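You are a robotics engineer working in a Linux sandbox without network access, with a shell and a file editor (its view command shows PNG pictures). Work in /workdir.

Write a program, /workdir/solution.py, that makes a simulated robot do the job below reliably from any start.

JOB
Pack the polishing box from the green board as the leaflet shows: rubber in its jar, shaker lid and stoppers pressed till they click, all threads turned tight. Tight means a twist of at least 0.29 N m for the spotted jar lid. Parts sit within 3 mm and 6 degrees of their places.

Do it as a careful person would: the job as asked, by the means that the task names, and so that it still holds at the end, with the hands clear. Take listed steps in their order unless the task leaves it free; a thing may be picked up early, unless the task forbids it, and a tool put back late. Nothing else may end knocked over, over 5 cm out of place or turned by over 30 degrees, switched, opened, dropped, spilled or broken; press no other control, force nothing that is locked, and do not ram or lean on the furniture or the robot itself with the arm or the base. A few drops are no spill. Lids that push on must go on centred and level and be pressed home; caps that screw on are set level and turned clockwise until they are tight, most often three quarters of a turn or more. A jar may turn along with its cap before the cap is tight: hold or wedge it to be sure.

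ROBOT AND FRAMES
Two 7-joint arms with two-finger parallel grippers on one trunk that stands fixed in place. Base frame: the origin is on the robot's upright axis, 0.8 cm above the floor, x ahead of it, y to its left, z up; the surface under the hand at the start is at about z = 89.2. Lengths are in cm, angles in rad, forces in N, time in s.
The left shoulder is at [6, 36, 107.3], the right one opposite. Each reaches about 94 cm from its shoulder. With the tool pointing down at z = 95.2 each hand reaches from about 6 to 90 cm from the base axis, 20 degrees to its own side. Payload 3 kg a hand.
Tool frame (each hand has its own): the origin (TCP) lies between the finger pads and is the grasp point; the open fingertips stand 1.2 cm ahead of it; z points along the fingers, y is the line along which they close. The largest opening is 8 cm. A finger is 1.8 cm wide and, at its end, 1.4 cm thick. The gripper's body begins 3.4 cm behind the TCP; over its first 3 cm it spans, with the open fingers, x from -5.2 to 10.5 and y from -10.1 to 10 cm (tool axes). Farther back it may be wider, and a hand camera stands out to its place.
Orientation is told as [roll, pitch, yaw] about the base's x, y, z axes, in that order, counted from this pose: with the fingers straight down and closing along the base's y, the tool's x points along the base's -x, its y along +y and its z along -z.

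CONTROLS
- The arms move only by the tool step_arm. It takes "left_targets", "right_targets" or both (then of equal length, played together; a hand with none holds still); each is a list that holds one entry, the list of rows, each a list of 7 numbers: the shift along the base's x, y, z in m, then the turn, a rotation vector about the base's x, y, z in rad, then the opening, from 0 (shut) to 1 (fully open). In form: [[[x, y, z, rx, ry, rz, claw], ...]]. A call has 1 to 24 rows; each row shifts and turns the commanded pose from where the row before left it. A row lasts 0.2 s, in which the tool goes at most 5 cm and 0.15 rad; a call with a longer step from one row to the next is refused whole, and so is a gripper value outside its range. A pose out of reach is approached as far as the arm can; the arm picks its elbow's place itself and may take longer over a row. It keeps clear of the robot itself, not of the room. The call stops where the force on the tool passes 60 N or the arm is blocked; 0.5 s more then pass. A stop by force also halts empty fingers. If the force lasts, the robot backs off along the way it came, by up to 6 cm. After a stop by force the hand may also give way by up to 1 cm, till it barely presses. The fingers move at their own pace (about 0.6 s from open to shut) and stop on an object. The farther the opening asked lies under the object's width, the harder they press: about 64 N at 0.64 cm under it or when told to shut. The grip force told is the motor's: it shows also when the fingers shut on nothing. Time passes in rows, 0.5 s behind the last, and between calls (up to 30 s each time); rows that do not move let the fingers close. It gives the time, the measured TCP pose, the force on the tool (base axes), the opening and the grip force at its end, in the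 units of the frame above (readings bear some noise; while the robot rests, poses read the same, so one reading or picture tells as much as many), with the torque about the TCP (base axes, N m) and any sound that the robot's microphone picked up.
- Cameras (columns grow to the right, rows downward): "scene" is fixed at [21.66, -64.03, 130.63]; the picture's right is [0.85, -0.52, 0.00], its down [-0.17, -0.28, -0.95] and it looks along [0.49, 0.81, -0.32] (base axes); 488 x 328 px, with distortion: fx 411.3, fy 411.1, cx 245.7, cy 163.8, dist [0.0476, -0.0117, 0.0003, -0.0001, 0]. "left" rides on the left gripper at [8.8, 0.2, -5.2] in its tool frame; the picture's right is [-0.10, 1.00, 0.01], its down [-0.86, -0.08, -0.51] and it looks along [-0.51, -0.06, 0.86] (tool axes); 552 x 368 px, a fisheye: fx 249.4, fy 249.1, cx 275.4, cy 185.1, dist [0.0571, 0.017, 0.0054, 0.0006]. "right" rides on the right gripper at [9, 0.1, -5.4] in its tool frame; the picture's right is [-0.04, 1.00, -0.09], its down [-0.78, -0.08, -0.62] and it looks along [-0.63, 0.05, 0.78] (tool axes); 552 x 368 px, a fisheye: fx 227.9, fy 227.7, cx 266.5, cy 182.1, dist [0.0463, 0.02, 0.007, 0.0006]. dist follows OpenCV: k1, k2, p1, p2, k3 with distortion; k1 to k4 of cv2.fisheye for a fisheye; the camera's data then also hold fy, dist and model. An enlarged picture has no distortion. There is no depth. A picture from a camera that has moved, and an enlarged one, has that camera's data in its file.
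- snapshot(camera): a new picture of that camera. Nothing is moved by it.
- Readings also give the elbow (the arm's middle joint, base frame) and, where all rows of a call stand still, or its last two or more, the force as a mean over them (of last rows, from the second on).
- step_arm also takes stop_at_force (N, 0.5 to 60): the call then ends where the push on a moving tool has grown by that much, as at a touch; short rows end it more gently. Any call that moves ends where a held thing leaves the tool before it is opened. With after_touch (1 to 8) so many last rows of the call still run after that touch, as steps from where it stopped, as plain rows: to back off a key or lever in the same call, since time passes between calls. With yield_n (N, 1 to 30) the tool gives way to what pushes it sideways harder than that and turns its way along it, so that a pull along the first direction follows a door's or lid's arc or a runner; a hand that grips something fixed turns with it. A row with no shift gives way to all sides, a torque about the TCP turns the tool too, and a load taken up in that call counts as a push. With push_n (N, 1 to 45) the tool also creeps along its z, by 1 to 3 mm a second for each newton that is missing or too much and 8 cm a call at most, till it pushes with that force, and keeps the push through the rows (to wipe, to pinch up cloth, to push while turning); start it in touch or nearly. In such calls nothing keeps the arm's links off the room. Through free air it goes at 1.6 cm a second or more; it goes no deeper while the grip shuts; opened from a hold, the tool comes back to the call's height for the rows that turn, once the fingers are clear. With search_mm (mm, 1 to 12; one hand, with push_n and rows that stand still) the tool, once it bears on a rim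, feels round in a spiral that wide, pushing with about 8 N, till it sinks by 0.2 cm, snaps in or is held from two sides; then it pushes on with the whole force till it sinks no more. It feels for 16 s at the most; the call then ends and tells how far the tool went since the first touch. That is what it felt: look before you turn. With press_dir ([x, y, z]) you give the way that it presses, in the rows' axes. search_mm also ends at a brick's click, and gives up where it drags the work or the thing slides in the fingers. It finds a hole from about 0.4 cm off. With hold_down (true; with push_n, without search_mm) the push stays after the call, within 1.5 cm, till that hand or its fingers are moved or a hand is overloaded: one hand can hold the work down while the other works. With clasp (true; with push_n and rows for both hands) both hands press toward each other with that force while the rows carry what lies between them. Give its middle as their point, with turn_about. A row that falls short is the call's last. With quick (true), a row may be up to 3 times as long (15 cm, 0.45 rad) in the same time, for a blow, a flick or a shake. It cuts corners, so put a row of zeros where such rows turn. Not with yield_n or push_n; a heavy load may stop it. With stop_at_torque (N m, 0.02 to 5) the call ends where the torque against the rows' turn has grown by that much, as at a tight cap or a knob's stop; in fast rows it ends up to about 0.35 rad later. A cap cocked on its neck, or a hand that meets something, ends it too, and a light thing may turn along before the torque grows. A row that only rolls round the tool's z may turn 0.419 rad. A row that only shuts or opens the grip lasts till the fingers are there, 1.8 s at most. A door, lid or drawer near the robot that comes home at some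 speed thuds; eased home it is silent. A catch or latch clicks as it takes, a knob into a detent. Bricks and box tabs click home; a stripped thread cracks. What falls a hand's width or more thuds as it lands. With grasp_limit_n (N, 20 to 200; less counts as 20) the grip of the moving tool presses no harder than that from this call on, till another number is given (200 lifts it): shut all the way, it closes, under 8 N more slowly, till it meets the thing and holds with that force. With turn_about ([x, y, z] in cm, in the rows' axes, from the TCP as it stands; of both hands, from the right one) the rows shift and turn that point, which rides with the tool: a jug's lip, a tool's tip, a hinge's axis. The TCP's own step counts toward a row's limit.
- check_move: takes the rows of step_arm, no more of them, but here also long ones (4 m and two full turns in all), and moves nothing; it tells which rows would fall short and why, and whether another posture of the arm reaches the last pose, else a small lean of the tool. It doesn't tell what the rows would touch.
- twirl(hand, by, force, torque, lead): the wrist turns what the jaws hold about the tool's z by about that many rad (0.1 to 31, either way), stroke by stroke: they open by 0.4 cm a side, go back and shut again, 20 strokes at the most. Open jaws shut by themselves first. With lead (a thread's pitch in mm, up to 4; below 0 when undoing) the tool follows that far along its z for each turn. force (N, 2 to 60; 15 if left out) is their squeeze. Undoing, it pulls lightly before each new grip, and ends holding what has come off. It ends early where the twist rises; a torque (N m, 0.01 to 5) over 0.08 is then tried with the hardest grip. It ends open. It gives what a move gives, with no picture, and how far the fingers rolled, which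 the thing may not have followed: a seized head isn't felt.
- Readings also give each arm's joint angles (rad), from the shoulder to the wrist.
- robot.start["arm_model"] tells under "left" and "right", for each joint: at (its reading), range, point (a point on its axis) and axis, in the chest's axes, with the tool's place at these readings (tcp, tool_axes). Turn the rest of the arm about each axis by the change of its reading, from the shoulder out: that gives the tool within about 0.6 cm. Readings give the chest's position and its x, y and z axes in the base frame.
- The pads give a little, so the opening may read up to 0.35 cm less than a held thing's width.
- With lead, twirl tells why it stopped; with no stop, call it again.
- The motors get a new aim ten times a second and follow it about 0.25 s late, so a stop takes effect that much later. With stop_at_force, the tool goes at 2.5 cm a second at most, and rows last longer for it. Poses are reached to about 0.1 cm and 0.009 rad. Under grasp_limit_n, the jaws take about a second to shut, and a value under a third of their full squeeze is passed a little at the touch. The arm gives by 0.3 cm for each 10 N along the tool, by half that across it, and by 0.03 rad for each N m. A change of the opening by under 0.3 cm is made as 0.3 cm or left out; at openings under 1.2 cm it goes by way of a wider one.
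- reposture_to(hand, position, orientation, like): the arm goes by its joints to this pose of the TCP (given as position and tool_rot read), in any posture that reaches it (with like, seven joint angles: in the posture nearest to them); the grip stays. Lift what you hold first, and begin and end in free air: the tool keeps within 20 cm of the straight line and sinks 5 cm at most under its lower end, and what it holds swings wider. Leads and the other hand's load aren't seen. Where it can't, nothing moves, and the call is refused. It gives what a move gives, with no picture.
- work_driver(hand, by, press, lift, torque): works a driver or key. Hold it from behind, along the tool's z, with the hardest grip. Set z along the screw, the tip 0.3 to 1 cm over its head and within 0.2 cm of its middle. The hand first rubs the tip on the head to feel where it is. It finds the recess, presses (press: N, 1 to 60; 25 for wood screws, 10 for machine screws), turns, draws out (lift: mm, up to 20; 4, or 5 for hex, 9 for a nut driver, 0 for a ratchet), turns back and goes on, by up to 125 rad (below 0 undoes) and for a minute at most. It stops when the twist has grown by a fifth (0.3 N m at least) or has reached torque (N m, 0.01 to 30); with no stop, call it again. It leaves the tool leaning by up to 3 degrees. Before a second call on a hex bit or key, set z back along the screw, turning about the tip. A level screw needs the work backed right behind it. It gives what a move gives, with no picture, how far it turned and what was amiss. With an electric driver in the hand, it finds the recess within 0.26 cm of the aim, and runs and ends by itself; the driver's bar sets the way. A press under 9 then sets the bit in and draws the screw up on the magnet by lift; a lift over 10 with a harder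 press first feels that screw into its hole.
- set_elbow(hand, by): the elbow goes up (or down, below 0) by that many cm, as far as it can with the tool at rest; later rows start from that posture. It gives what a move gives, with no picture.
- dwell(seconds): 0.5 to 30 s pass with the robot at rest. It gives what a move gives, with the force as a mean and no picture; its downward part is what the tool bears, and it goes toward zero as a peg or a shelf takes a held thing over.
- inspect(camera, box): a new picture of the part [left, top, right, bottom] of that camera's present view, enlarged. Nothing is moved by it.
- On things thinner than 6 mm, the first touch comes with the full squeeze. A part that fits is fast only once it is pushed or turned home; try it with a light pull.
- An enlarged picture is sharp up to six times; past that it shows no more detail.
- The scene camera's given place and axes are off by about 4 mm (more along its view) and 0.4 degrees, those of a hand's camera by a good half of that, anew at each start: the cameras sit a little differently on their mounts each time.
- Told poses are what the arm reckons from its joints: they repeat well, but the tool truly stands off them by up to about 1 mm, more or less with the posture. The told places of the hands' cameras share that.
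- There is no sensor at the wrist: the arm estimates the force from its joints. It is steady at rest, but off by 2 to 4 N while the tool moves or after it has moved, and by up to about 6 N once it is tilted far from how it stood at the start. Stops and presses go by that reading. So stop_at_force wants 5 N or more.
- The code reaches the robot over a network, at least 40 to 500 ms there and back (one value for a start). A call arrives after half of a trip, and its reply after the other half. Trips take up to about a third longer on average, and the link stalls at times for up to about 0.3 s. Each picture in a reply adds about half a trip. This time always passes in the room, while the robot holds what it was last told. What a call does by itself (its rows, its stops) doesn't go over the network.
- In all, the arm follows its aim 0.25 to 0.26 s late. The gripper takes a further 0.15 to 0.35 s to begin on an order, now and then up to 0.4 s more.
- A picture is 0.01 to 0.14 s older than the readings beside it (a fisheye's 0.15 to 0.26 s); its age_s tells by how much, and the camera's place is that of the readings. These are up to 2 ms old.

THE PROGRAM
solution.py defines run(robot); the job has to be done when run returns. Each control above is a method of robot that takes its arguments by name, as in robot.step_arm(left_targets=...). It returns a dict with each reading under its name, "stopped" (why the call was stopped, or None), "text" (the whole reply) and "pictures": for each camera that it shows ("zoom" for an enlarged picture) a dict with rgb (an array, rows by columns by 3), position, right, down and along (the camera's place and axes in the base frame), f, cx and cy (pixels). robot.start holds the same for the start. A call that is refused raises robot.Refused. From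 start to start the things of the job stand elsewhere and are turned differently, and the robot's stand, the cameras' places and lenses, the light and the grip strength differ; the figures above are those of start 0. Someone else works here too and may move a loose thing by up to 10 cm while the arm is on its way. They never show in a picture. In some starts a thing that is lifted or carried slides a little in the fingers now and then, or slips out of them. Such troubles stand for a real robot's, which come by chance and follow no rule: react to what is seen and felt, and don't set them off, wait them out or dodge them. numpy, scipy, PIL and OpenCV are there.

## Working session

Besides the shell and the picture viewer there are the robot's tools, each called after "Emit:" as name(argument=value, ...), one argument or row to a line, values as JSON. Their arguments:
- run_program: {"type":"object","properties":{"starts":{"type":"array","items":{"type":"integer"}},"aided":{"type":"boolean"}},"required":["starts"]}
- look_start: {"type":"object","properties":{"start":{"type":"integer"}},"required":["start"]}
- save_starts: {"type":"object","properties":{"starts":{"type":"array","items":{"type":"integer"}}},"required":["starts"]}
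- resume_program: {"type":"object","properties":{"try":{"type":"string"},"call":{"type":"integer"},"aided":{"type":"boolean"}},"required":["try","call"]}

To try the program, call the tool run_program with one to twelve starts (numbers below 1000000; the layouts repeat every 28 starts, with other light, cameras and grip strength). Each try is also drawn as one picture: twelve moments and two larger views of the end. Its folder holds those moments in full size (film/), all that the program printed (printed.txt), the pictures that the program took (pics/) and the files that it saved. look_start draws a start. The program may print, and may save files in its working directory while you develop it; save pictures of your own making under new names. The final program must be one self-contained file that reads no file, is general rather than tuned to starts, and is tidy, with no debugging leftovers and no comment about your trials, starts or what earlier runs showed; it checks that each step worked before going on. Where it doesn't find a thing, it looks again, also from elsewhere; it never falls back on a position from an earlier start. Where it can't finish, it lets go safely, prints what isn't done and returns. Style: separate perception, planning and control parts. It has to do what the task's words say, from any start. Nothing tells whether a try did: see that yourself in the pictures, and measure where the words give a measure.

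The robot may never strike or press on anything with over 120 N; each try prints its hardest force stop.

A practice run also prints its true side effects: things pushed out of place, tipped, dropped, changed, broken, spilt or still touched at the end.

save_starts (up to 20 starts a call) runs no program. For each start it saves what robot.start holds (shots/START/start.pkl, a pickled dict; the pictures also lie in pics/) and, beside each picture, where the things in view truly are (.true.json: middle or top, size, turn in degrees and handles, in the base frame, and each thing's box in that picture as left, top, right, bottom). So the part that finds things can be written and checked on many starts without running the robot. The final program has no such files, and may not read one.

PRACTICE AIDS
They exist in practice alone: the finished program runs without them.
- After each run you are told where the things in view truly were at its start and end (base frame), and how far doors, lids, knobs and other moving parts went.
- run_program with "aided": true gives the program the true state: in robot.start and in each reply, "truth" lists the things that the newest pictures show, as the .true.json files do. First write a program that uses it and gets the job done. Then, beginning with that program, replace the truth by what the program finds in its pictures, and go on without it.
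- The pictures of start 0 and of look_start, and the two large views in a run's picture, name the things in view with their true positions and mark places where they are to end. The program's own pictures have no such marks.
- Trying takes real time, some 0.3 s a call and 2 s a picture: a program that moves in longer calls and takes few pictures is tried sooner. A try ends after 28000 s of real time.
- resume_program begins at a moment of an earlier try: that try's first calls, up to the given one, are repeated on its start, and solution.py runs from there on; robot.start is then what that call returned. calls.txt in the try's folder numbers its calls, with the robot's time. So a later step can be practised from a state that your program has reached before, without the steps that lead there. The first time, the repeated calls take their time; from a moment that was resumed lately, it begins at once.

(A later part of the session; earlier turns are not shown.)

```bash
cd /workdir && cat src/35_box.py src/40_parts.py src/45_clutter.py
```

```text
def pocket_edges(names, spacing):
    return joined(POCKETS[name].edge(DECK, spacing) for name in names)


def find_baize(views, height):
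    """The rough pose of the green board in wide pictures, or None."""
    cells = grid(np.arange(10, 130), np.arange(-90, 90), [height])
    votes = []
    for view in views:
        red, green, blue = np.log(cv2.GaussianBlur(view.rgb, (0, 0), 1).astype(np.float32) + 8).transpose(2, 0, 1)
        greenness = np.clip((green - 0.6 * red - 0.4 * blue - 0.08) / 0.08, 0, 1) * (green > red) * (green > blue)
        votes.append(sample(greenness, view.project(cells)) * view.shows(cells))
    votes = np.sqrt(np.mean(votes, 0)).reshape(120, 180).astype(np.float32)
    best, found = 0.25, None
    for yaw in np.radians(np.arange(-180, 0, 2)):
        local = abs(grid(np.arange(-36, 37), np.arange(-36, 37), [0]) @ turn(yaw * Z))[:, :2]
        baize = (local < np.array(BAIZE_SIZE) / 2).all(1)
        free = baize & (local > np.array(BOX_SIZE[:2]) / 2).any(1)
        border = ~baize & (local < np.array(BAIZE_SIZE) / 2 + 4).all(1)
        match = cv2.filter2D(votes, -1, (free / free.sum() - border / free.sum()).reshape(73, 73))
        if match.max() > best:
            best, found = match.max(), Pose(cells[match.argmax()], turn(yaw * Z))
    return found


def find_box(view, guess):
    """The box's pose from its pockets in one picture, searched near the guess, or None."""
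    points, tangents = pocket_edges(POCKETS, 1.2)
    sight = guess.apply(DECK * Z) - view.pose.p
    places = grid(steps(-5, 5, 0.4), steps(-5, 5, 0.4), [0])
    shifts = np.vstack([places + rise * sight / sight[2] for rise in (-2, -0.7, 0.7, 2)])
    best, box = 0, guess
    for yaw in np.radians(np.r_[-12:13:2, 168:193:2]):
        pose = guess.turned(turn(yaw * Z))
        votes = edge_votes(view, pose.apply(points), tangents @ pose.R.T, shifts, 0.3)
        if votes.max() > best:
            best, box = votes.max(), pose.shifted(shifts[votes.argmax()])
    box, match = fit_drawing(box, *pocket_edges(POCKETS, 0.3), [view], (10, 10, 8, 6, 4, 3, 2), 5.0)
    return box if match > 0.5 else None


def fit_drawing(pose, points, tangents, views, reaches, rise, hidden=None):
    """Fits place and heading of a level set of edges, whose height may be off by about rise.

    Gives the pose and the share of the edges that were found.
    """
    start, match = pose, 0.0
    stiffness = np.array([0.01, 0.01, (3 / rise) ** 2, 1.0])
    seen = [view.shows(pose.apply(points)) for view in views]
    if hidden:
        seen = [shown & ~hidden(pose.apply(points), view.pose.p) for view, shown in zip(views, seen)]
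    if np.sum(seen) < 25:
        return pose, match
    for reach in reaches:
        rows, misfits, weights = [], [], []
        for view, shown in zip(views, seen):
            placed = pose.apply(points[shown])
            slopes, misfit, weight = edge_equations(view, placed, tangents[shown] @ pose.R.T, reach)
            rows.append(np.c_[slopes, np.cross(placed - pose.p, slopes)[:, 2]])
            misfits.append(misfit)
            weights.append(weight)
        rows, misfits, weights = np.vstack(rows), np.concatenate(misfits), np.concatenate(weights)
        change = np.linalg.solve(rows.T * weights @ rows + np.diag(stiffness),
                                 rows.T @ (weights * misfits) + stiffness * np.r_[start.p - pose.p, 0])
        pose, match = pose.turned(turn(change[3] * Z)).shifted(change[:3]), weights.mean()
    return pose, match


def find_leaflet(views, pose):
    """The pose of the leaflet, searched near this one, or None."""
    points, tangents = polygon_points(LEAFLET.corners, 0.5)
    shifts = grid(steps(-8, 8, 0.3), steps(-4, 4, 0.3), [0]) @ pose.R.T
    inward = -unit(points)
    votes = np.zeros(len(shifts))
    for view in views:
        seen = view.shows(pose.apply(points))
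        inner, outer = (sample(view.smooth[..., 0], view.project(pose.apply((points + step * inward)[seen]) + shifts[:, None]))
                        for step in (0.5, -0.5))
        votes += np.log((inner + 10) / (outer + 10)).clip(0, 0.8).sum(1)
    pose, match = fit_drawing(pose.shifted(shifts[votes.argmax()]), points, tangents, views, (8, 6, 4, 3), 0.1)
    return pose if match > 0.25 else None


def calibrate(views, box):
    """Finds how a hand's camera truly sits, from its views of the box, whose height is known.

    Gives the camera's offset from its told pose, and the box's pose.
    """
    points, tangents = pocket_edges(POCKETS, 0.25)
    sightings = []
    for view in views:
        pose, match = fit_drawing(box, points, tangents, [view], (22, 22, 16, 12, 8, 6, 4, 3, 2), 5.0)
        if match > 0.5:
            seen = view.shows(pose.apply(points))
            sightings.append((view, points[seen], *view.snap(pose.apply(points[seen]), tangents[seen] @ pose.R.T, 2)))

    def unpack(x):
        return Pose(x[:3], turn(x[3:6])), box.turned(turn(x[8] * Z)).shifted([x[6], x[7], 0])

    def misfits(x):
        offset, pose = unpack(x)
        return np.concatenate([clear * np.sum((view.project(pose.apply(local), view.told * offset) - found) * across, -1)
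                               for view, local, found, across, clear in sightings] + [x / spread])

    spread = np.array([0.3, 0.3, 0.3, 0.006, 0.006, 0.006, 2, 2, 0.1])
    return unpack(optimize.least_squares(misfits, np.zeros(9), x_scale=spread, loss="soft_l1").x)



def paint_map(view, paint):
    """How well each pixel agrees with a paint, from 0 to 1."""
    if paint not in view.maps:
        soft = cv2.GaussianBlur(view.rgb.astype(np.float32), (0, 0), 0.8)
        hue, saturation, value = cv2.split(cv2.cvtColor(soft, cv2.COLOR_RGB2HSV))
        hues, saturations, values = PAINTS[paint]
        off_hue = np.maximum(abs((hue - np.mean(hues) + 180) % 360 - 180) - np.ptp(hues) / 2, 0)
        misfit = ((np.radians(off_hue) * saturation / 0.07) ** 2
                  + ((saturation - saturation.clip(*saturations)) / 0.08) ** 2
                  + (np.log((value + 1) / (value.clip(*values) + 1)) / 0.25) ** 2)
        view.maps[paint] = np.exp(-misfit).astype(np.float32)
        if paint == "frill":
            light, grain = np.log(view.smooth[..., 0] + 10), 0.3 * view.scale
            speckle = cv2.GaussianBlur(abs(light - cv2.GaussianBlur(light, (0, 0), grain)), (0, 0), grain)
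            view.maps[paint] *= np.clip((speckle - 0.03) / 0.05, 0, 1)
    return view.maps[paint]


def fixed_edges(view, box):
    """A mask of the edges of the board and the box in the view."""
    if "fixed" not in view.maps:
        edges = [area.edge(area.rim, 0.05) for area in TERRACES + HOLES] + [area.edge(area.height, 0.05) for area in TERRACES]
        view.maps["fixed"] = view.stencil(box.apply(joined(edges)[0]), 0.15)
    return view.maps["fixed"]


FAINT, LIKELY, SURE = 0.38, 0.5, 0.75


class Finder:
    """Finds one part in a set of views."""

    def __init__(self, scene, part, views):
        self.scene, self.part, self.views = scene, part, views
        self.kind, self.look = part.kind, part.kind.look

    def shown(self, view, points):
        return view.shows(points) & ~self.scene.hides(points, view.pose.p, self.part)

    def outline(self, view, pose):
        """The points and tangents of the outline that the view can show, and their share of it."""
        points, tangents = self.look.outline(pose.local(view.pose.p), 0.06 * self.look.reach)
        points = pose.apply(points)
        seen = self.shown(view, points) & (sample(fixed_edges(view, self.scene.box), view.project(points)) == 0)
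        return points[seen], tangents[seen] @ pose.R.T, seen.sum() / max(len(seen), 1)

    def paint_votes(self, view, pose, shifts, thorough=False):
        """How well the part's paints show in the view, for each shift of it."""
        look, eye = self.look, pose.local(view.pose.p)
        points, paints = look.skin[look.dabs], look.paints[look.dabs]
        weights = np.maximum(np.sum(unit(eye - points) * look.normals[look.dabs], -1) - 0.2, 0)
        weights[weights > 0] *= ~look.hides(points[weights > 0], eye)
        if thorough:
            weights *= self.shown(view, pose.apply(points))
        votes, shares = [np.full(len(shifts), 0.3)], [0.01]
        for paint in set(paints[weights > 0]):
            these = (paints == paint) & (weights > 0)
            found = sample(paint_map(view, paint), view.project(pose.apply(points[these]) + shifts[:, None]))
            votes.append(found @ weights[these] / weights[these].sum())
            shares.append(weights[these].sum() ** 0.7)
        return (np.exp(np.average(np.log(np.array(votes) + 0.15), 0, shares)) - 0.15).clip(0)

    def match(self, pose):
        """How well the views show the part's outline and paints at this pose, from 0 to 1."""
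        scores, shares = [0.0], [0.1 * min(len(self.views), 3)]
        for view in self.views:
            points, tangents, share = self.outline(view, pose)
            if len(points) > 5:
                edges = edge_equations(view, points, tangents, 1.5 + 0.12 * view.scale_at(pose.p))[2].mean()
                paints = self.paint_votes(view, pose, np.zeros((1, 3)), True)[0]
                scores.append(edges * np.sqrt(paints) * (self.ends_there(view, points) if self.kind is RUBBER else 1))
                shares.append(share)
        return np.average(scores, weights=shares) / self.kind.clarity

    @staticmethod
    def ends_there(view, outline):
        """Near 1 if no frill shows round the outline, as it would for a larger rubber."""
        pixels = view.project(outline)
        ways = level(np.arange(32) * np.pi / 16)[:, :2]
        ring = pixels[(pixels @ ways.T).argmax(0)] + 0.9 * view.scale_at(outline[0]) * ways
        return (1 - sample(paint_map(view, "frill"), ring).mean()) ** 3

    def fit(self, prior, spread, frame=np.eye(3), reaches=(0.5, 0.35, 0.25, 0.15, 0.1, 0.1)):
        """Fits the outline; spread tells how far it may shift and turn along the frame's axes."""
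        pose, axes = prior, np.kron(np.eye(2), frame)
        stiffness = axes / np.square(spread) @ axes.T
        for reach in reaches:
            system, pull = stiffness.copy(), stiffness @ np.r_[prior.p - pose.p, rotvec_of(prior.R @ pose.R.T)]
            for view in self.views:
                points, tangents, _ = self.outline(view, pose)
                if len(points) > 5:
                    scale = view.scale_at(pose.p)
                    slopes, misfit, weight = edge_equations(view, points, tangents, 1.2 + reach * scale)
                    rows = np.c_[slopes, np.cross(points - pose.p, slopes)]
                    weight = 0.2 * weight / (0.4 + 0.025 * scale) ** 2
                    system, pull = system + rows.T * weight @ rows, pull + rows.T @ (weight * misfit)
            change = np.linalg.solve(system, pull)
            pose = pose.turned(turn(change[3:])).shifted(change[:3])
        return pose

    def search(self):
        """The best match anywhere in the views, and its pose."""
        spots = self.footings()
        sources = [(self.hole_guesses(), len(HOLES))]
        sources += [(self.guesses(rest, spots), 4 if len(self.headings(rest)) == 1 else 1) for rest in self.kind.rests]
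        best = 0.0, None
        for count, enough in ((2, 0.8), (4, 0.75), (8, 0.65), (16, 0)):
            guesses = [guess for source, share in sources for guess in itertools.islice(source, count * share)]
            guesses.sort(key=lambda guess: -guess[0])
            poses = (pose for votes, pose in guesses if votes > max(0.35 * self.kind.clarity, 0.7 * guesses[0][0]) and self.has_room(pose))
            for pose in itertools.islice(poses, 4):
                score, pose = Finder(self.scene, self.part, [view for view in self.views if view.frames(pose.p)]).refine(pose)
                if score > best[0] and self.has_room(pose):
                    best = score, pose
            if best[0] > enough:
                break
        return best

    def footings(self):
        """Points that a part can stand on; near a step in the ground, on both of its levels."""
        places = grid(steps(-56, 56, 0.35), steps(-38, 32, 0.35))
        spots = [np.c_[places, np.full(len(places), TABLE)][~TERRACES[0].covers(1.08 * places)]]
        spots += [np.c_[places, np.full(len(places), area.height)][area.covers(places - np.sign(places - area.centre))]
                  for area in TERRACES[:1] + TERRACES[2:4] + TERRACES[5:]]
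        spots = self.scene.box.apply(np.vstack(spots))
        if self.scene.leaflet is not None:
            spots = spots[~LEAFLET.contains(self.scene.leaflet.local(spots + Z))]
        return spots[np.sum([view.frames(spots + Z) for view in self.views], 0) >= min(2, len(self.views))]

    @cached_property
    def marks(self):
        """For each view, how much of the part's paints, and of unexplained edges, lies round each pixel."""
        def around(image, size):
            window = (int(size) | 1,) * 2
            return cv2.blur(cv2.blur(image.astype(np.float32), window), window).clip(0)

        maps, extent = [], norm(self.look.skin[self.look.dabs].std(0))
        known = np.vstack([part.pose.apply(part.kind.look.skin) for part in self.scene.others(self.part)] + [-Z])
        for view in self.views:
            free = 1 - view.stencil(known, 0.3)
            edges = edge_map(view, 1).max(0) / 255 * free * (1 - cv2.dilate(fixed_edges(view, self.scene.box), disc(1)))
            paints = [around(paint_map(view, paint) * free, 1.8 * extent * view.scale) + 0.005
                      for paint in set(self.look.paints[self.look.dabs])]
            maps.append(np.sqrt(np.max(paints, 0) * np.min(paints, 0)).clip(0, 0.3)
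                        * around(edges ** 2, 1.8 * extent * view.scale).clip(0, 0.08))
        return maps

    def headings(self, rest):
        """The headings worth trying for the part when it rests so."""
        if isinstance(self.look, Brick):
            return np.arange(12) * np.pi / 12
        return [0] if abs(rest[2, 2]) > 0.99 else steps(0, 2 * np.pi, min(1.2 / self.look.reach, 0.5))[1:]

    def guesses(self, rest, spots):
        """The best rough pose in each patch of the ground, likeliest patch first, with its votes."""
        centres = spots + self.kind.shape.lift(rest) * Z
        middles = centres + (self.look.skin[self.look.dabs].mean(0) @ rest[2]) * Z
        seen = np.array([view.frames(middles) for view in self.views])
        marks = np.array([sample(marks, view.project(middles)) for view, marks in zip(self.views, self.marks)])
        hints = (marks ** 0.25 * seen).sum(0) / (seen.sum(0) + 0.5)
        headings = self.headings(rest)
        likely = np.argsort(-hints)[:np.sum(hints > 0.5 * hints.max())]
        while len(likely):
            shifts = centres[likely] - centres[likely[0]]
            patch = (abs(shifts) < (3.5 if len(headings) == 1 else 2.2)).all(1)
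            poses = [Pose(centres[likely[0]], turn(heading * Z) @ rest) for heading in headings]
            votes = np.array([self.votes(pose, shifts[patch]) for pose in poses])
            which, shift = np.unravel_index(votes.argmax(), votes.shape)
            yield votes.max(), poses[which].shifted(shifts[patch][shift])
            likely = likely[~patch]

    def hole_guesses(self):
        """The part standing in each hole, with the votes for that."""
        for hole in HOLES:
            pose = self.scene.box * Pose([*hole.centre, hole.height + self.kind.shape.height / 2])
            yield self.votes(pose, np.zeros((1, 3)))[0], pose

    def votes(self, pose, shifts):
        """A quick, lenient match for each shift of the pose."""
        votes = [np.zeros(len(shifts))]
        for view in self.views:
            if view.frames(pose.p):
                points, tangents = self.look.outline(pose.local(view.pose.p), 0.14 * self.look.reach)
                votes.append(edge_votes(view, pose.apply(points), tangents @ pose.R.T, shifts, 0.25)
                             * np.sqrt(self.paint_votes(view, pose, shifts)))
        return np.sum(votes, 0) / (len(votes) - 0.7)

    def refine(self, pose):
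        """The match and exact pose near this one: resting flat, or aslant over a step in the ground."""
        loose = (1, 1, 0.6, 0.3, 0.3, 0.3)
        slants = [self.fit(pose, loose, reaches=(0.6, 0.5, 0.4, 0.3, 0.2, 0.15, 0.1))]
        flats = [self.fit(self.laid_flat(start), (1, 1, 0.03, 0.002, 0.002, 0.3)) for start in (pose, slants[0])]
        skin = slants[0].apply(self.kind.shape.skin[::10])
        ground = self.scene.ground(skin)
        if np.ptp(ground) > 0.1:
            uphill = unit((ground - ground.mean()) @ skin * [1, 1, 0])
            slants.append(self.fit(Pose(slants[0].p, turn(0.35 * np.cross(uphill, Z)) @ flats[1].R), loose))
        scored = [(self.match(pose) * (1.0 if self.is_stable(pose) else 0.75), pose) for pose in flats]
        scored += [(self.match(pose) * (0.9 if np.ptp(ground) > 0.1 and self.is_stable(pose) else 0.7), pose) for pose in slants]
        return max(scored, key=lambda pair: pair[0])

    def in_hand(self, held):
        """The part's pose in the frame of the tool that holds it; it may have slid or swung from held."""
        tool, best = self.views[0].tool, (FAINT, held)
        for swings, slides in (((0,), (0,)), ((-0.2, 0, 0.2), (0, 0.7)), ((-0.9, -0.65, -0.4, 0.4, 0.65, 0.9), (0.3,))):
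            for swing, slide in itertools.product(swings, slides):
                guess = (tool * held.turned(turn(swing * Y), PAD_MIDDLE * Z)).shifted(-slide * Z)
                pose = self.fit(guess, (0.3, 0.05, 0.3, 0.015, 0.1, 0.015), tool.R)
                best = max(best, (self.match(pose) - 0.1 * (abs(swing) + slide), tool.inverse() * pose), key=lambda pair: pair[0])
            if best[0] > SURE:
                break
        return best[1]

    def is_stable(self, pose):
        """Whether the part rests on the ground all round its middle, without sinking into it."""
        skin = pose.apply(self.kind.shape.skin[::3])
        outward = 0.2 * unit((skin - pose.p) * [1, 1, 0])
        grounds = np.array([self.scene.ground(skin + shift) for shift in (-outward, outward)])
        feet = skin[skin[:, 2] < grounds.max(0) + 0.22] - pose.p
        return (len(feet) > 0 and (skin[:, 2] < grounds.min(0) - 0.3).mean() < 0.01
                and (feet @ level(np.arange(16) * np.pi / 8).T).max(0).min() > -0.15)

    def laid_flat(self, pose):
        """The nearest pose in which the part rests on level ground."""
        shape, up = self.kind.shape, pose.R[2]
        if isinstance(shape, Brick):
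            ups = np.vstack([np.eye(3), -np.eye(3)])
        else:
            ups = np.array([rest[2, 2] * Z + norm(rest[2, :2]) * unit(up * [1, 1, 0]) for rest in self.kind.rests])
        axes = shortest_turn(pose.R @ ups[(ups @ up).argmax()], Z) @ pose.R
        heights = np.unique(self.scene.ground(pose.apply(shape.skin[::20]))) + shape.lift(axes)
        return Pose([*pose.p[:2], heights[abs(heights - pose.p[2]).argmin()]], axes)

    def has_room(self, pose):
        """Whether the part can lie so without reaching into the box or another thing."""
        points = pose.apply(0.8 * self.kind.shape.skin[::20])
        taken = points[:, 2] < self.scene.ground(points) - 1.2
        for shape, other in self.scene.solids(self.part):
            if (self.kind, shape) != (RUBBER, JAR.shape):
                taken |= shape.contains(other.local(points))
        return taken.mean() < 0.08


def sighted_place(scene, seat, view):
    """The seat's pose as this view shows the box, or the part that it lies on."""
    if seat.step is None:
        return seat.pose
    empty = set(POCKETS) - {part.kind.name for part in scene.parts if part.packed}
    edges = joined([pocket_edges(sorted(empty), 0.15), *(area.edge(BOX_SIZE[2], 0.4) for area in TERRACES[-2:])])
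    reaches = 1.2 + np.array([0.4, 0.3, 0.2, 0.1, 0.06]) * view.scale
    box, match = fit_drawing(scene.box, *edges, [view], reaches, 0.005, scene.hides)
    return (box if match > 0.4 else scene.box) * seat.step.place


def find_clutter(scene, views):
    """Points on things that are not of the kit, from views of one area out of several directions."""
    known = np.vstack([pose.apply(shape.skin) for shape, pose in scene.solids()])
    clouds = [raised_points(scene, view, [other for other in views if other is not view], known) for view in views]
    points = np.vstack(clouds)
    points = points[(KDTree(known[::3]).query(points, distance_upper_bound=1.5)[0] > 1.2) & (points[:, 2] > scene.ground(points) + 0.8)]
    support = np.sort([KDTree(cloud).query_ball_point(points, 0.7, return_length=True) for cloud in clouds], 0)
    points = points[support[-2] >= 8]
    return points[KDTree(points).query_ball_point(points, 2.0, return_length=True) >= 110]


def raised_points(scene, view, others, known):
    """Points above the ground at which the other views show the same pattern as this one."""
    def local_mean(image):
        return cv2.blur(image, (7, 7))

    def pattern(source, warp):
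        image = cv2.warpPerspective(np.log(cv2.blur(source.smooth[..., 0], (3, 3)) + 15), warp @ np.diag([2.0, 2.0, 1.0]),
                                    view.size // 2, flags=cv2.INTER_LINEAR | cv2.WARP_INVERSE_MAP)
        return image, local_mean(image), np.sqrt(np.maximum(local_mean(image ** 2) - local_mean(image) ** 2, 0) + 0.03 ** 2)

    image, mean, spread = pattern(view, np.eye(3))
    heights = scene.box.p[2] + steps(TABLE, 16, 0.3)
    corners = grid([-1, 1], [-1, 1]) * 60 + view.size / 2
    agreement = np.ones((len(heights), *image.shape), np.float32)
    for (k, height), other in itertools.product(enumerate(heights), others):
        warp = cv2.getPerspectiveTransform(np.float32(corners), np.float32(other.project(view.cast(corners, height))))
        twin, twin_mean, twin_spread = pattern(other, warp)
        agreement[k] = np.minimum(agreement[k], (local_mean(image * twin) - mean * twin_mean) / (spread * twin_spread))
    explained = view.stencil(known, 0.7) | cv2.dilate(fixed_edges(view, scene.box), disc(0.5 * view.scale))
    rows, columns = np.nonzero(agreement.max(0) > np.maximum(agreement[:7].max(0) + 0.1, 0.72))
    free = explained[2 * rows, 2 * columns] == 0
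    return view.cast(2 * np.c_[columns, rows], heights[agreement.argmax(0)[rows, columns]])[free]
```

```bash
cd /workdir && cat src/50_arm.py src/55_relief.py src/58_plan.py
```

```text
# ======================================================================================
# Planning
# ======================================================================================

def tool_axes(lean, spin):
    """The tool's axes: pointing down, spun about the vertical, then leant by a rotation vector."""
    return turn(lean) @ turn(spin * Z) @ DOWN


def lean_and_spin(R):
    lean = shortest_turn(-Z, R[:, 2])
    return rotvec_of(lean), heading_of(-(lean.T @ R)[:, 0])


@dataclass
class Postures:
    """Where an arm's joints lie for a batch of tool poses, and how awkward each pose is."""
    wrist: np.ndarray
    forearm: np.ndarray
    hinge: np.ndarray
    spare: np.ndarray
    cost: np.ndarray


class ArmModel:
    """One arm, taken to keep its elbow up."""

    def __init__(self, model, chest):
        points, axes = np.array(model["point"]), np.array(model["axis"])
        self.shoulder = chest + points[0]
        self.side = np.sign(self.shoulder[1])
        self.upper, self.fore = norm(points[3] - points[0]), norm(points[4] - points[3])
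        self.crank = np.arcsin(norm(np.cross(unit(points[4] - points[3]), axes[4])))
        hand = np.array(model["tcp"]) - points[4]
        self.length, self.offset = abs(hand @ axes[6]), norm(np.cross(hand, axes[6]))
        self.bend_range = model["range"][5]
        self.roll_range = np.sort(self.side * np.array(model["range"][6]))

    def postures(self, p, R):
        """Solves the arm for tool places p (n by 3) and axes R (n by 3 by 3)."""
        z = R[:, :, 2]
        flange = p - self.length * z - self.shoulder
        hinge = level(heading_of(flange) + np.pi / 2)
        for _ in range(8):
            wrist = flange - self.offset * unit(np.cross(z, hinge))
            stretch, out = norm(wrist), level(heading_of(wrist))
            cosine = (stretch ** 2 + self.fore ** 2 - self.upper ** 2) / (2 * stretch * self.fore)
            slope = (np.arcsin(wrist[:, 2] / stretch) - np.arccos(np.clip(cosine, -1, 1)))[:, None]
            forearm = np.cos(slope - self.crank) * out + np.sin(slope - self.crank) * Z
            normal, bent = np.cross(Z, out), np.cross(forearm, z)
            upright = np.sum(bent * normal, -1)
            hinge = unit(hinge + unit(bent * np.where(upright < -0.7 * norm(bent), -1, 1)[:, None] + 0.05 * normal))
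        twist = angle_between(hinge, normal)
        bend = angle_between(forearm, z) * np.sign(np.sum(bent * hinge, -1))
        roll = np.arctan2(-np.sum(np.cross(hinge, R[:, :, 1]) * z, -1), np.sum(hinge * R[:, :, 1], -1))
        roll_left = np.ptp(self.roll_range) / 2 - abs(wrap(roll - self.roll_range.mean()))
        spare = self.upper + self.fore - stretch
        cost = (1.2 * np.exp(-np.maximum(spare, 0) / 1.2) + 2 * np.exp(-np.maximum(roll_left, 0) / 0.3)
                + 0.3 * twist ** 2 * (1 + 3 * np.exp(-(bend / 0.6) ** 2)) + 0.6 * np.exp(-2 * bend))
        fits = (spare > -0.1) & (stretch > 28) & (roll_left > 0.1) & (twist < 2.2) & (bend > self.bend_range[0] + 0.1)
        return Postures(self.shoulder + wrist, forearm, hinge, spare, np.where(fits, cost, np.inf))

    def drawn_in(self, p, R, spare):
        """The tool places, each moved toward the shoulder till so much reach is left."""
        for _ in range(3):
            postures = self.postures(p, R)
            p = p - np.maximum(spare - postures.spare, 0)[:, None] * level(heading_of(postures.wrist - self.shoulder))
        return p

    def cloud(self, p, R):
        """Points on the underside of wrist and forearm, for each tool pose."""
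        postures = self.postures(p, R)
        flange = p - self.length * R[:, :, 2]
        balls = [(flange - 3 * R[:, :, 2], 4.6), ((flange + postures.wrist) / 2, 4.8)]
        balls += [(postures.wrist - back * postures.forearm - inward * self.side * postures.hinge, radius)
                  for back, inward, radius in FOREARM]
        around = np.vstack([level(np.arange(12) * np.pi / 6), unit(level(np.arange(9) * np.pi / 4.5) - 0.8 * Z), -Z])
        return np.concatenate([centre[:, None] + radius * around for centre, radius in balls], 1)

    def attitude(self, tool):
        """The tool's lean and spin, the spin counted so that it lies within the wrist's range."""
        lean, spin = lean_and_spin(tool.R)
        middle = heading_of(tool.p - self.length * tool.axis - self.shoulder) + self.roll_range.mean()
        return lean, middle + wrap(spin - middle)

    def sweep(self, start, end):
        """Poses from start to end that turn the wrist the way that it can go."""
        (lean0, spin0), (lean1, spin1) = self.attitude(start), self.attitude(end)
        count = max(norm(end.p - start.p) / 2.5, abs(spin1 - spin0) / 0.2, norm(lean1 - lean0) / 0.12, 1)
        return [Pose(start.p + t * (end.p - start.p), tool_axes(lean0 + t * (lean1 - lean0), spin0 + t * (spin1 - spin0)))
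                for t in steps(0, 1, 1 / count)]


def stack(poses):
    return np.array([pose.p for pose in poses]), np.array([pose.R for pose in poses])



class Relief:
    """A map of the heights of all that is on the table, but for the parts left out."""

    CELL, HALF = 0.125, np.array([72.0, 44.0])
    SURVEYED, UNSEEN = 50.0, 14.0

    def __init__(self, scene, *left_out, floor=TABLE):
        self.frame = scene.box
        self.size = (2 * self.HALF / self.CELL).astype(int)
        self.heights = np.full(self.size, TABLE, np.float32)
        self.add(scene.clutter)
        self.heights = cv2.morphologyEx(self.heights, cv2.MORPH_CLOSE, np.ones((13, 13)))
        self.heights[abs(np.arange(self.size[0]) * self.CELL - self.HALF[0]) > self.SURVEYED] = self.UNSEEN
        for area in TERRACES:
            low, high = (np.round((area.centre + side * np.array(area.size) + self.HALF) / self.CELL).astype(int)
                         for side in (-0.5, 0.5))
            self.heights[low[0]:high[0], low[1]:high[1]] = area.height
        for shape, pose in scene.solids(*left_out):
            self.add(pose.apply(shape.skin))
        self.heights, self.widened = self.heights.clip(floor), {}

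    def cells(self, x, y):
        rows, columns = (((v + np.float32(half)) / np.float32(self.CELL)).astype(np.int32).clip(0, size - 1)
                         for v, half, size in zip((x, y), self.HALF, self.size))
        return rows * self.size[1] + columns

    def add(self, points):
        x, y, z = self.frame.local(points).T
        np.maximum.at(self.heights.reshape(-1), self.cells(x, y), z.astype(np.float32))

    def around(self, cells, margin):
        """The greatest height within the margin of each cell."""
        if margin not in self.widened:
            self.widened[margin] = cv2.dilate(self.heights, disc(margin / self.CELL)).reshape(-1)
        return self.widened[margin][cells]

    def depth(self, points, margin):
        """How far each point lies below the highest thing within the margin."""
        x, y, z = np.moveaxis(self.frame.local(points), -1, 0)
        return self.around(self.cells(x, y), margin) - z

    def sinkage(self, p, R, cloud, *margins):
        """For each margin and pose, the depth of the cloud's deepest point."""
        axes, places = (self.frame.R.T @ R).astype(np.float32), self.frame.local(p).astype(np.float32)
        x, y, z = (axes[:, k] @ cloud.T.astype(np.float32) + places[:, k, None] for k in range(3))
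        cells = self.cells(x, y)
        return np.array([(self.around(cells, margin) - z).max(1) for margin in margins])

    def finger_sinkage(self, p, R, opening, *margins):
        half = R[:, :, 1] * np.reshape(opening, (-1, 1)) / 2
        return np.maximum(*(self.sinkage(p + side * half, R, FINGER_CLOUD * [1, side, 1], *margins) for side in (-1, 1)))

    def room(self, arm, p, R, opening):
        """About how much room, up to 1 cm, the hand has at each pose; below 0 it would touch something.

        The body and the arm have to keep farther off than the fingers for the same figure.
        """
        margins = np.array([0.125, 0.25, 0.5, 1.0])
        room = np.minimum(margins[:, None], -1.5 * self.finger_sinkage(p, R, opening, *margins)).max(0)
        near = room > -1.2
        body = np.minimum(margins[:, None], -0.6 * self.sinkage(p[near], R[near], BODY_CLOUD, *2 * margins)).max(0)
        cloud = arm.cloud(p[near], R[near])
        links = np.max([np.minimum(0.3 * margin ** 1.7, -0.4 * self.depth(cloud, margin).max(1)) for margin in (1.0, 2.0)], 0)
        room[near] = np.min([room[near], body, links], 0)
        return room


GAP, LEAST_ROOM = 0.3, 0.12
RESTING, CLEARING, AWKWARD, BLOCKED = 1.0, 2.5, 3.5, 20.0


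@dataclass
class Seat:
    """Where a part is to be put down.

    It goes straight down by depth to get there, and may be let go as much as short above it.
    """
    pose: Pose
    depth: float = 0.0
    short: float = 0.0
    step: Step = None


@dataclass
class Reach:
    """A hand at a part: the tool's pose and opening, and whether loose parts are in its way."""
    hand: str
    tool: Pose
    opening: float
    hindered: bool


@dataclass
class Move:
    """One carry: a hand takes the part with this grasp and puts it in the seat.

    reaches holds its pick and its place, then those of the carry that is to follow, if any.
    """
    part: Part
    grasp: Grasp
    seat: Seat
    reaches: list
    cost: float


@dataclass
class Options:
    """One hand's reaches for each grasp (rows) and each symmetric twin of a part's pose (columns)."""
    hand: str
    p: np.ndarray
    R: np.ndarray
    opening: np.ndarray
    cost: np.ndarray
    hindered: np.ndarray

    @property
    def usable(self):
        return self.cost.min(1) < BLOCKED

    def best(self, row):
        at = row, self.cost[row].argmin()
        return Reach(self.hand, Pose(self.p[at], self.R[at]), self.opening[at], self.hindered[at])


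def retreat_of(tool):
    """The way up, per cm of height, that keeps the same distance from both pads."""
    way = Z - tool.R[2, 1] * tool.R[:, 1]
    return way / way[2]


def squared(shape, held, grasp):
    """A part's pose in the tool's frame once the closing jaws have centred and turned it."""
    planned = grasp.tool.inverse()
    axes = shape.aligned(held.R, planned.R)
    held = Pose(held.p, axes).turned(shortest_turn(axes @ planned.R[1], Y), PAD_MIDDLE * Z + (held.p[1] - planned.p[1]) * Y)
    return held.shifted((planned.p[1] - held.p[1]) * Y)


def cheapest_first(moves):
    return sorted(moves, key=lambda move: move.cost)


class Planner:
    """Works out how to carry one part through the scene as it is now."""

    def __init__(self, scene, arms, part, grasps=None):
        self.scene, self.arms, self.part, self.grasps = scene, arms, part, grasps or part.kind.grasps
        self.relief = Relief(scene, part)
        self.cleared = Relief(scene, part, *(other for other in scene.parts if not other.packed))

    def rate(self, arm, p, R, opening, lift=0.5, gap=1.0):
        """The cost of going down to each tool pose from lift above it, and whether loose parts have to go first.

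        Past BLOCKED, the cost tells how far the pose is from being possible.
        """
        low, high = arm.postures(p, R), arm.postures(p + lift * Z, R)
        strain = np.maximum(low.cost, high.cost) + 0.8 * angle_between(R[:, :, 2], -Z) ** 2
        costs, doubtful = [], np.isfinite(strain)
        for relief, extra in ((self.relief, 0), (self.cleared, CLEARING)):
            room = np.where(doubtful, gap, np.where(low.spare < 0.1, low.spare - 3, -np.inf))
            for batch in np.array_split(np.flatnonzero(doubtful), doubtful.sum() // 200 + 1):
                room[batch] = np.minimum(room[batch], relief.room(arm, p[batch], R[batch], opening[batch]))
            costs.append(np.where(room > LEAST_ROOM, strain + extra + 0.2 / room.clip(LEAST_ROOM) - 0.2, BLOCKED + 1 - room))
            doubtful &= room <= LEAST_ROOM
        return np.minimum(*costs), costs[1] < costs[0]

    def options(self, hand, seat, wanted=True):
        """The ways to hold the part in the seat with each of the wanted grasps."""
        twins = seat.pose.R @ self.part.kind.shape.symmetries
        offsets, axes = stack([grasp.tool for grasp in self.grasps])
        p, R = seat.pose.p + np.einsum("sij,gj->gsi", twins, offsets), twins @ axes[:, None]
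        opening = np.outer([min(grasp.width + 2 * GAP, WIDEST) for grasp in self.grasps], np.ones(len(twins)))
        these = np.reshape(wanted, (-1, 1)) & (R[..., 2, 2] < -0.3) & (abs(R[..., 2, 1]) < 0.6)
        cost, hindered, rise = np.full(these.shape, np.inf), np.zeros_like(these), np.zeros(these.shape)
        if seat.short:
            rise[these] = (self.relief.finger_sinkage(p[these], R[these], opening[these], 0.25)[0] + 0.17).clip(0, seat.short)
            p[..., 2] += rise
        lift = np.maximum(seat.depth - rise[these], 0)[:, None] + 0.5
        cost[these], hindered[these] = self.rate(self.arms[hand], p[these], R[these], opening[these], lift)
        return Options(hand, p, R, opening, cost + rise, hindered)

    def nudge(self, picks):
        """Adjusts the best of the picks to a cramped place: the jaws may close a little askew and off centre."""
        rows, columns = np.unravel_index(picks.cost.argsort(None)[:120], picks.cost.shape)
        widths = np.array([self.grasps[row].width for row in rows])
        limits = np.c_[np.minimum(0.17, 0.4 / widths), np.minimum(0.25, 0.7 / widths), np.minimum(2, (WIDEST - widths) / 2 - 0.15),
                       np.tile([0.07, 0.2, GAP - LEAST_ROOM], (len(rows), 1))]
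        standing = isinstance(self.part.kind.shape, Lathe) and abs(self.part.pose.axis[2]) > 0.9
        axes = picks.R[rows, columns]
        middles = picks.p[rows, columns] + PAD_MIDDLE * axes[:, :, 2]
        changes, random = np.zeros(limits.shape), np.random.default_rng(0)
        for count, spread in zip(np.geomspace(120, 8, 10).astype(int), np.geomspace(0.9, 0.1, 10)):
            k = np.resize(picks.cost[rows, columns].argsort()[:count], 480)
            tried = (changes[k] + spread * random.standard_normal((480, 6)) * (random.random((480, 6)) < 0.6)).clip(-1, 1)
            roll, twist, aside, pitch, ahead, closer = (tried * limits[k]).T
            R = (Rotation.from_rotvec(twist[:, None] * Z).as_matrix() @ axes[k]
                 @ Rotation.from_rotvec(np.c_[roll, pitch, 0 * roll]).as_matrix())
            p = middles[k] - PAD_MIDDLE * R[:, :, 2] + aside[:, None] * R[:, :, 1] + ahead[:, None] * np.cross(R[:, :, 1], Z)
            gap = GAP - abs(closer)
            opening = widths[k] + 2 * (gap + abs(aside)) + 0.6 * abs(roll) + (0 if standing else 1.5 * abs(twist))
            cost, hindered = self.rate(self.arms[picks.hand], p, R, opening, gap=gap)
            cost += np.where(cost < BLOCKED, 0.3, 0.01) * np.sum(tried[:, :5] ** 2, 1) + BLOCKED * (opening > WIDEST)
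            for i in cost.argsort():
                at = rows[k[i]], columns[k[i]]
                if cost[i] < picks.cost[at]:
                    picks.p[at], picks.R[at], picks.opening[at] = p[i], R[i], opening[i]
                    picks.cost[at], picks.hindered[at], changes[k[i]] = cost[i], hindered[i], tried[i]

    @cached_property
    def picks(self):
        picks = [self.options(hand, self.seat_at(self.part.pose)) for hand in self.arms]
        if min(pick.cost.min() for pick in picks) > CLEARING:
            for pick in picks:
                if pick.cost.min() < BLOCKED + 6:
                    self.nudge(pick)
        return picks

    def seat_at(self, pose):
        """The seat of the part when it rests at this pose."""
        shape = self.part.kind.shape
        if isinstance(shape, Lathe) and abs(pose.axis[2]) < 0.999:
            across = unit(np.cross(Z, pose.axis))
            pose = Pose(pose.p, np.c_[np.cross(across, pose.axis), across, pose.axis])
        place = self.scene.box.local(pose.p - shape.lift(pose.R) * Z)
        return Seat(pose, max([0] + [hole.rim - place[2] for hole in HOLES if hole.covers(place[:2])]))

    def carries(self, picks, seat, places=None):
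        """The cheapest moves from the picks to the seat, for several grasps of each hand."""
        moves = []
        for pick in picks:
            if pick.usable.any():
                place = places[pick.hand] if places else self.options(pick.hand, seat, pick.usable)
                costs = pick.cost.min(1) + place.cost.min(1) + [grasp.cost for grasp in self.grasps]
                moves += [Move(self.part, self.grasps[row], seat, [pick.best(row), place.best(row)], costs[row])
                          for row in costs.argsort()[:12] if costs[row] < BLOCKED]
        return cheapest_first(moves)

    def resting_poses(self, reserved=np.zeros((0, 3))):
        """Poses in which the part can rest on roomy spots of the board or next to it, clear of the reserved points."""
        shape, spots, rooms = self.part.kind.shape, [], []
        for height, places in ((0, grid(steps(-25, 25, 1), steps(-9, 9, 1))), (TABLE, grid(steps(-24, 35, 1), steps(-19, 6, 1)))):
            bare = (self.relief.heights <= max(height, -0.1)).astype(np.uint8)
            rooms.append(cv2.distanceTransform(bare, cv2.DIST_L2, 5).reshape(-1)[self.relief.cells(*places.T)] * Relief.CELL)
            spots.append(self.scene.box.apply(np.c_[places, np.full(len(places), height)]))
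        spots, rooms = np.vstack(spots), np.concatenate(rooms)
        stretch = np.min([norm(spots - arm.shoulder) for arm in self.arms.values()], 0)
        for rest in self.part.kind.safe_rests:
            low = reserved[reserved[:, 2] < self.scene.box.p[2] + 2 * shape.lift(rest) + 2]
            room = np.minimum(rooms, KDTree(low[:, :2]).query(spots[:, :2])[0] - 3)
            appeal = np.where(room > 2, room.clip(0, 7) - 0.5 * (stretch - 76).clip(0) - 0.04 * norm(spots - self.part.pose.p), -np.inf)
            upright = isinstance(shape, Lathe) and abs(rest[2, 2]) > 0.99
            for _ in range(5):
                spot = spots[appeal.argmax()]
                for heading in [0] if upright else np.arange(12 if isinstance(shape, Lathe) else 6) * np.pi / 6:
                    pose = Pose(spot + shape.lift(rest) * Z, turn(heading * Z) @ rest)
                    skin = pose.apply(shape.skin[::7])
                    if appeal.max() > -5 and self.relief.depth(skin, 1.0).max() < 0.05 and np.ptp(self.scene.ground(skin)) < 0.05:
                        yield pose
                appeal[norm(spots - spot) < 11] = -np.inf

    def tipped(self, pose):
        """The seat from which a stopper, let go with its cork still raised, falls into this lying pose."""
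        axes = turn(0.39 * np.cross(Z, pose.axis)) @ pose.R
        shape = self.part.kind.shape
        return self.seat_at(Pose(pose.p + (shape.lift(axes) - shape.lift(pose.R)) * Z, axes))

    def moves(self, seat):
        """Moves to the seat or, where that is awkward, to a resting place on the way; best first."""
        places = {hand: self.options(hand, seat) for hand in self.arms}
        moves = self.carries(self.picks, seat, places)
        if moves and moves[0].cost < AWKWARD + seat.short:
            return moves
        for pose in self.resting_poses():
            stop = self.seat_at(pose)
            upturned = self.part.kind is STOPPER and self.part.pose.axis[2] < -0.5 and abs(pose.axis[2]) < 0.1
            firsts = self.carries(self.picks, self.tipped(pose) if upturned else stop)[:3]
            if firsts and firsts[0].cost < min([move.cost for move in moves], default=np.inf):
                picks = [self.options(hand, stop, places[hand].usable) for hand in self.arms]
                for second in self.carries(picks, seat, places)[:1]:
                    moves += [replace(first, reaches=first.reaches + second.reaches, cost=first.cost + second.cost + RESTING)
                              for first in firsts]
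        return cheapest_first(moves)

    def removals(self, reserved):
        """Moves that set the part down clear of the reserved points, best first."""
        moves = (move for pose in self.resting_poses(reserved) for move in self.carries(self.picks, self.seat_at(pose))[:4])
        return cheapest_first(move for move in moves if not any(reach.hindered for reach in move.reaches))

    def unloading(self, hand):
        """The best seat, and the tool's pose there, to put the part down with the only grasp; or None."""
        places = [(self.options(hand, self.seat_at(pose)), self.seat_at(pose)) for pose in self.resting_poses()]
        for place, seat in sorted(places, key=lambda pair: pair[0].cost.min()):
            if place.usable[0] and not place.best(0).hindered:
                return seat, place.best(0).tool
        return None

    def space(self, reaches):
        """Points of hand and arm at these reaches."""
        return np.vstack([np.vstack([reach.tool.apply(cloud_of(HAND_BOXES + finger_boxes(reach.opening), 0.8)),
                                     self.arms[reach.hand].cloud(*stack([reach.tool]))[0]]) for reach in reaches])

    def blockers(self, reaches):
        """The loose parts that come near the hand or arm at these reaches, the worst first."""
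        space, overlaps = self.space(reaches), {}
        for other in self.scene.others(self.part):
            skin = other.pose.apply(other.kind.shape.skin[::10])
            gaps = KDTree(space[space[:, 2] < skin[:, 2].max() + 0.4, :2]).query(skin[:, :2])[0]
            if not other.packed and gaps.min() < 1.4:
                overlaps[other] = np.exp(-2 * gaps).mean()
        return sorted(overlaps, key=overlaps.get, reverse=True)

    def plan(self, seat):
        """Moves that bring the part nearer to its seat, best first; where loose parts hinder one, moves of those."""
        tried = []
        for move in self.moves(seat):
            hindered = [reach for reach in move.reaches if reach.hindered]
            if not hindered:
                yield move
            elif len(tried) < 6:
                for blocker in self.blockers(hindered):
                    tried.append(blocker)
                    yield from Planner(self.scene, self.arms, blocker).removals(self.space(move.reaches))[:8]
```

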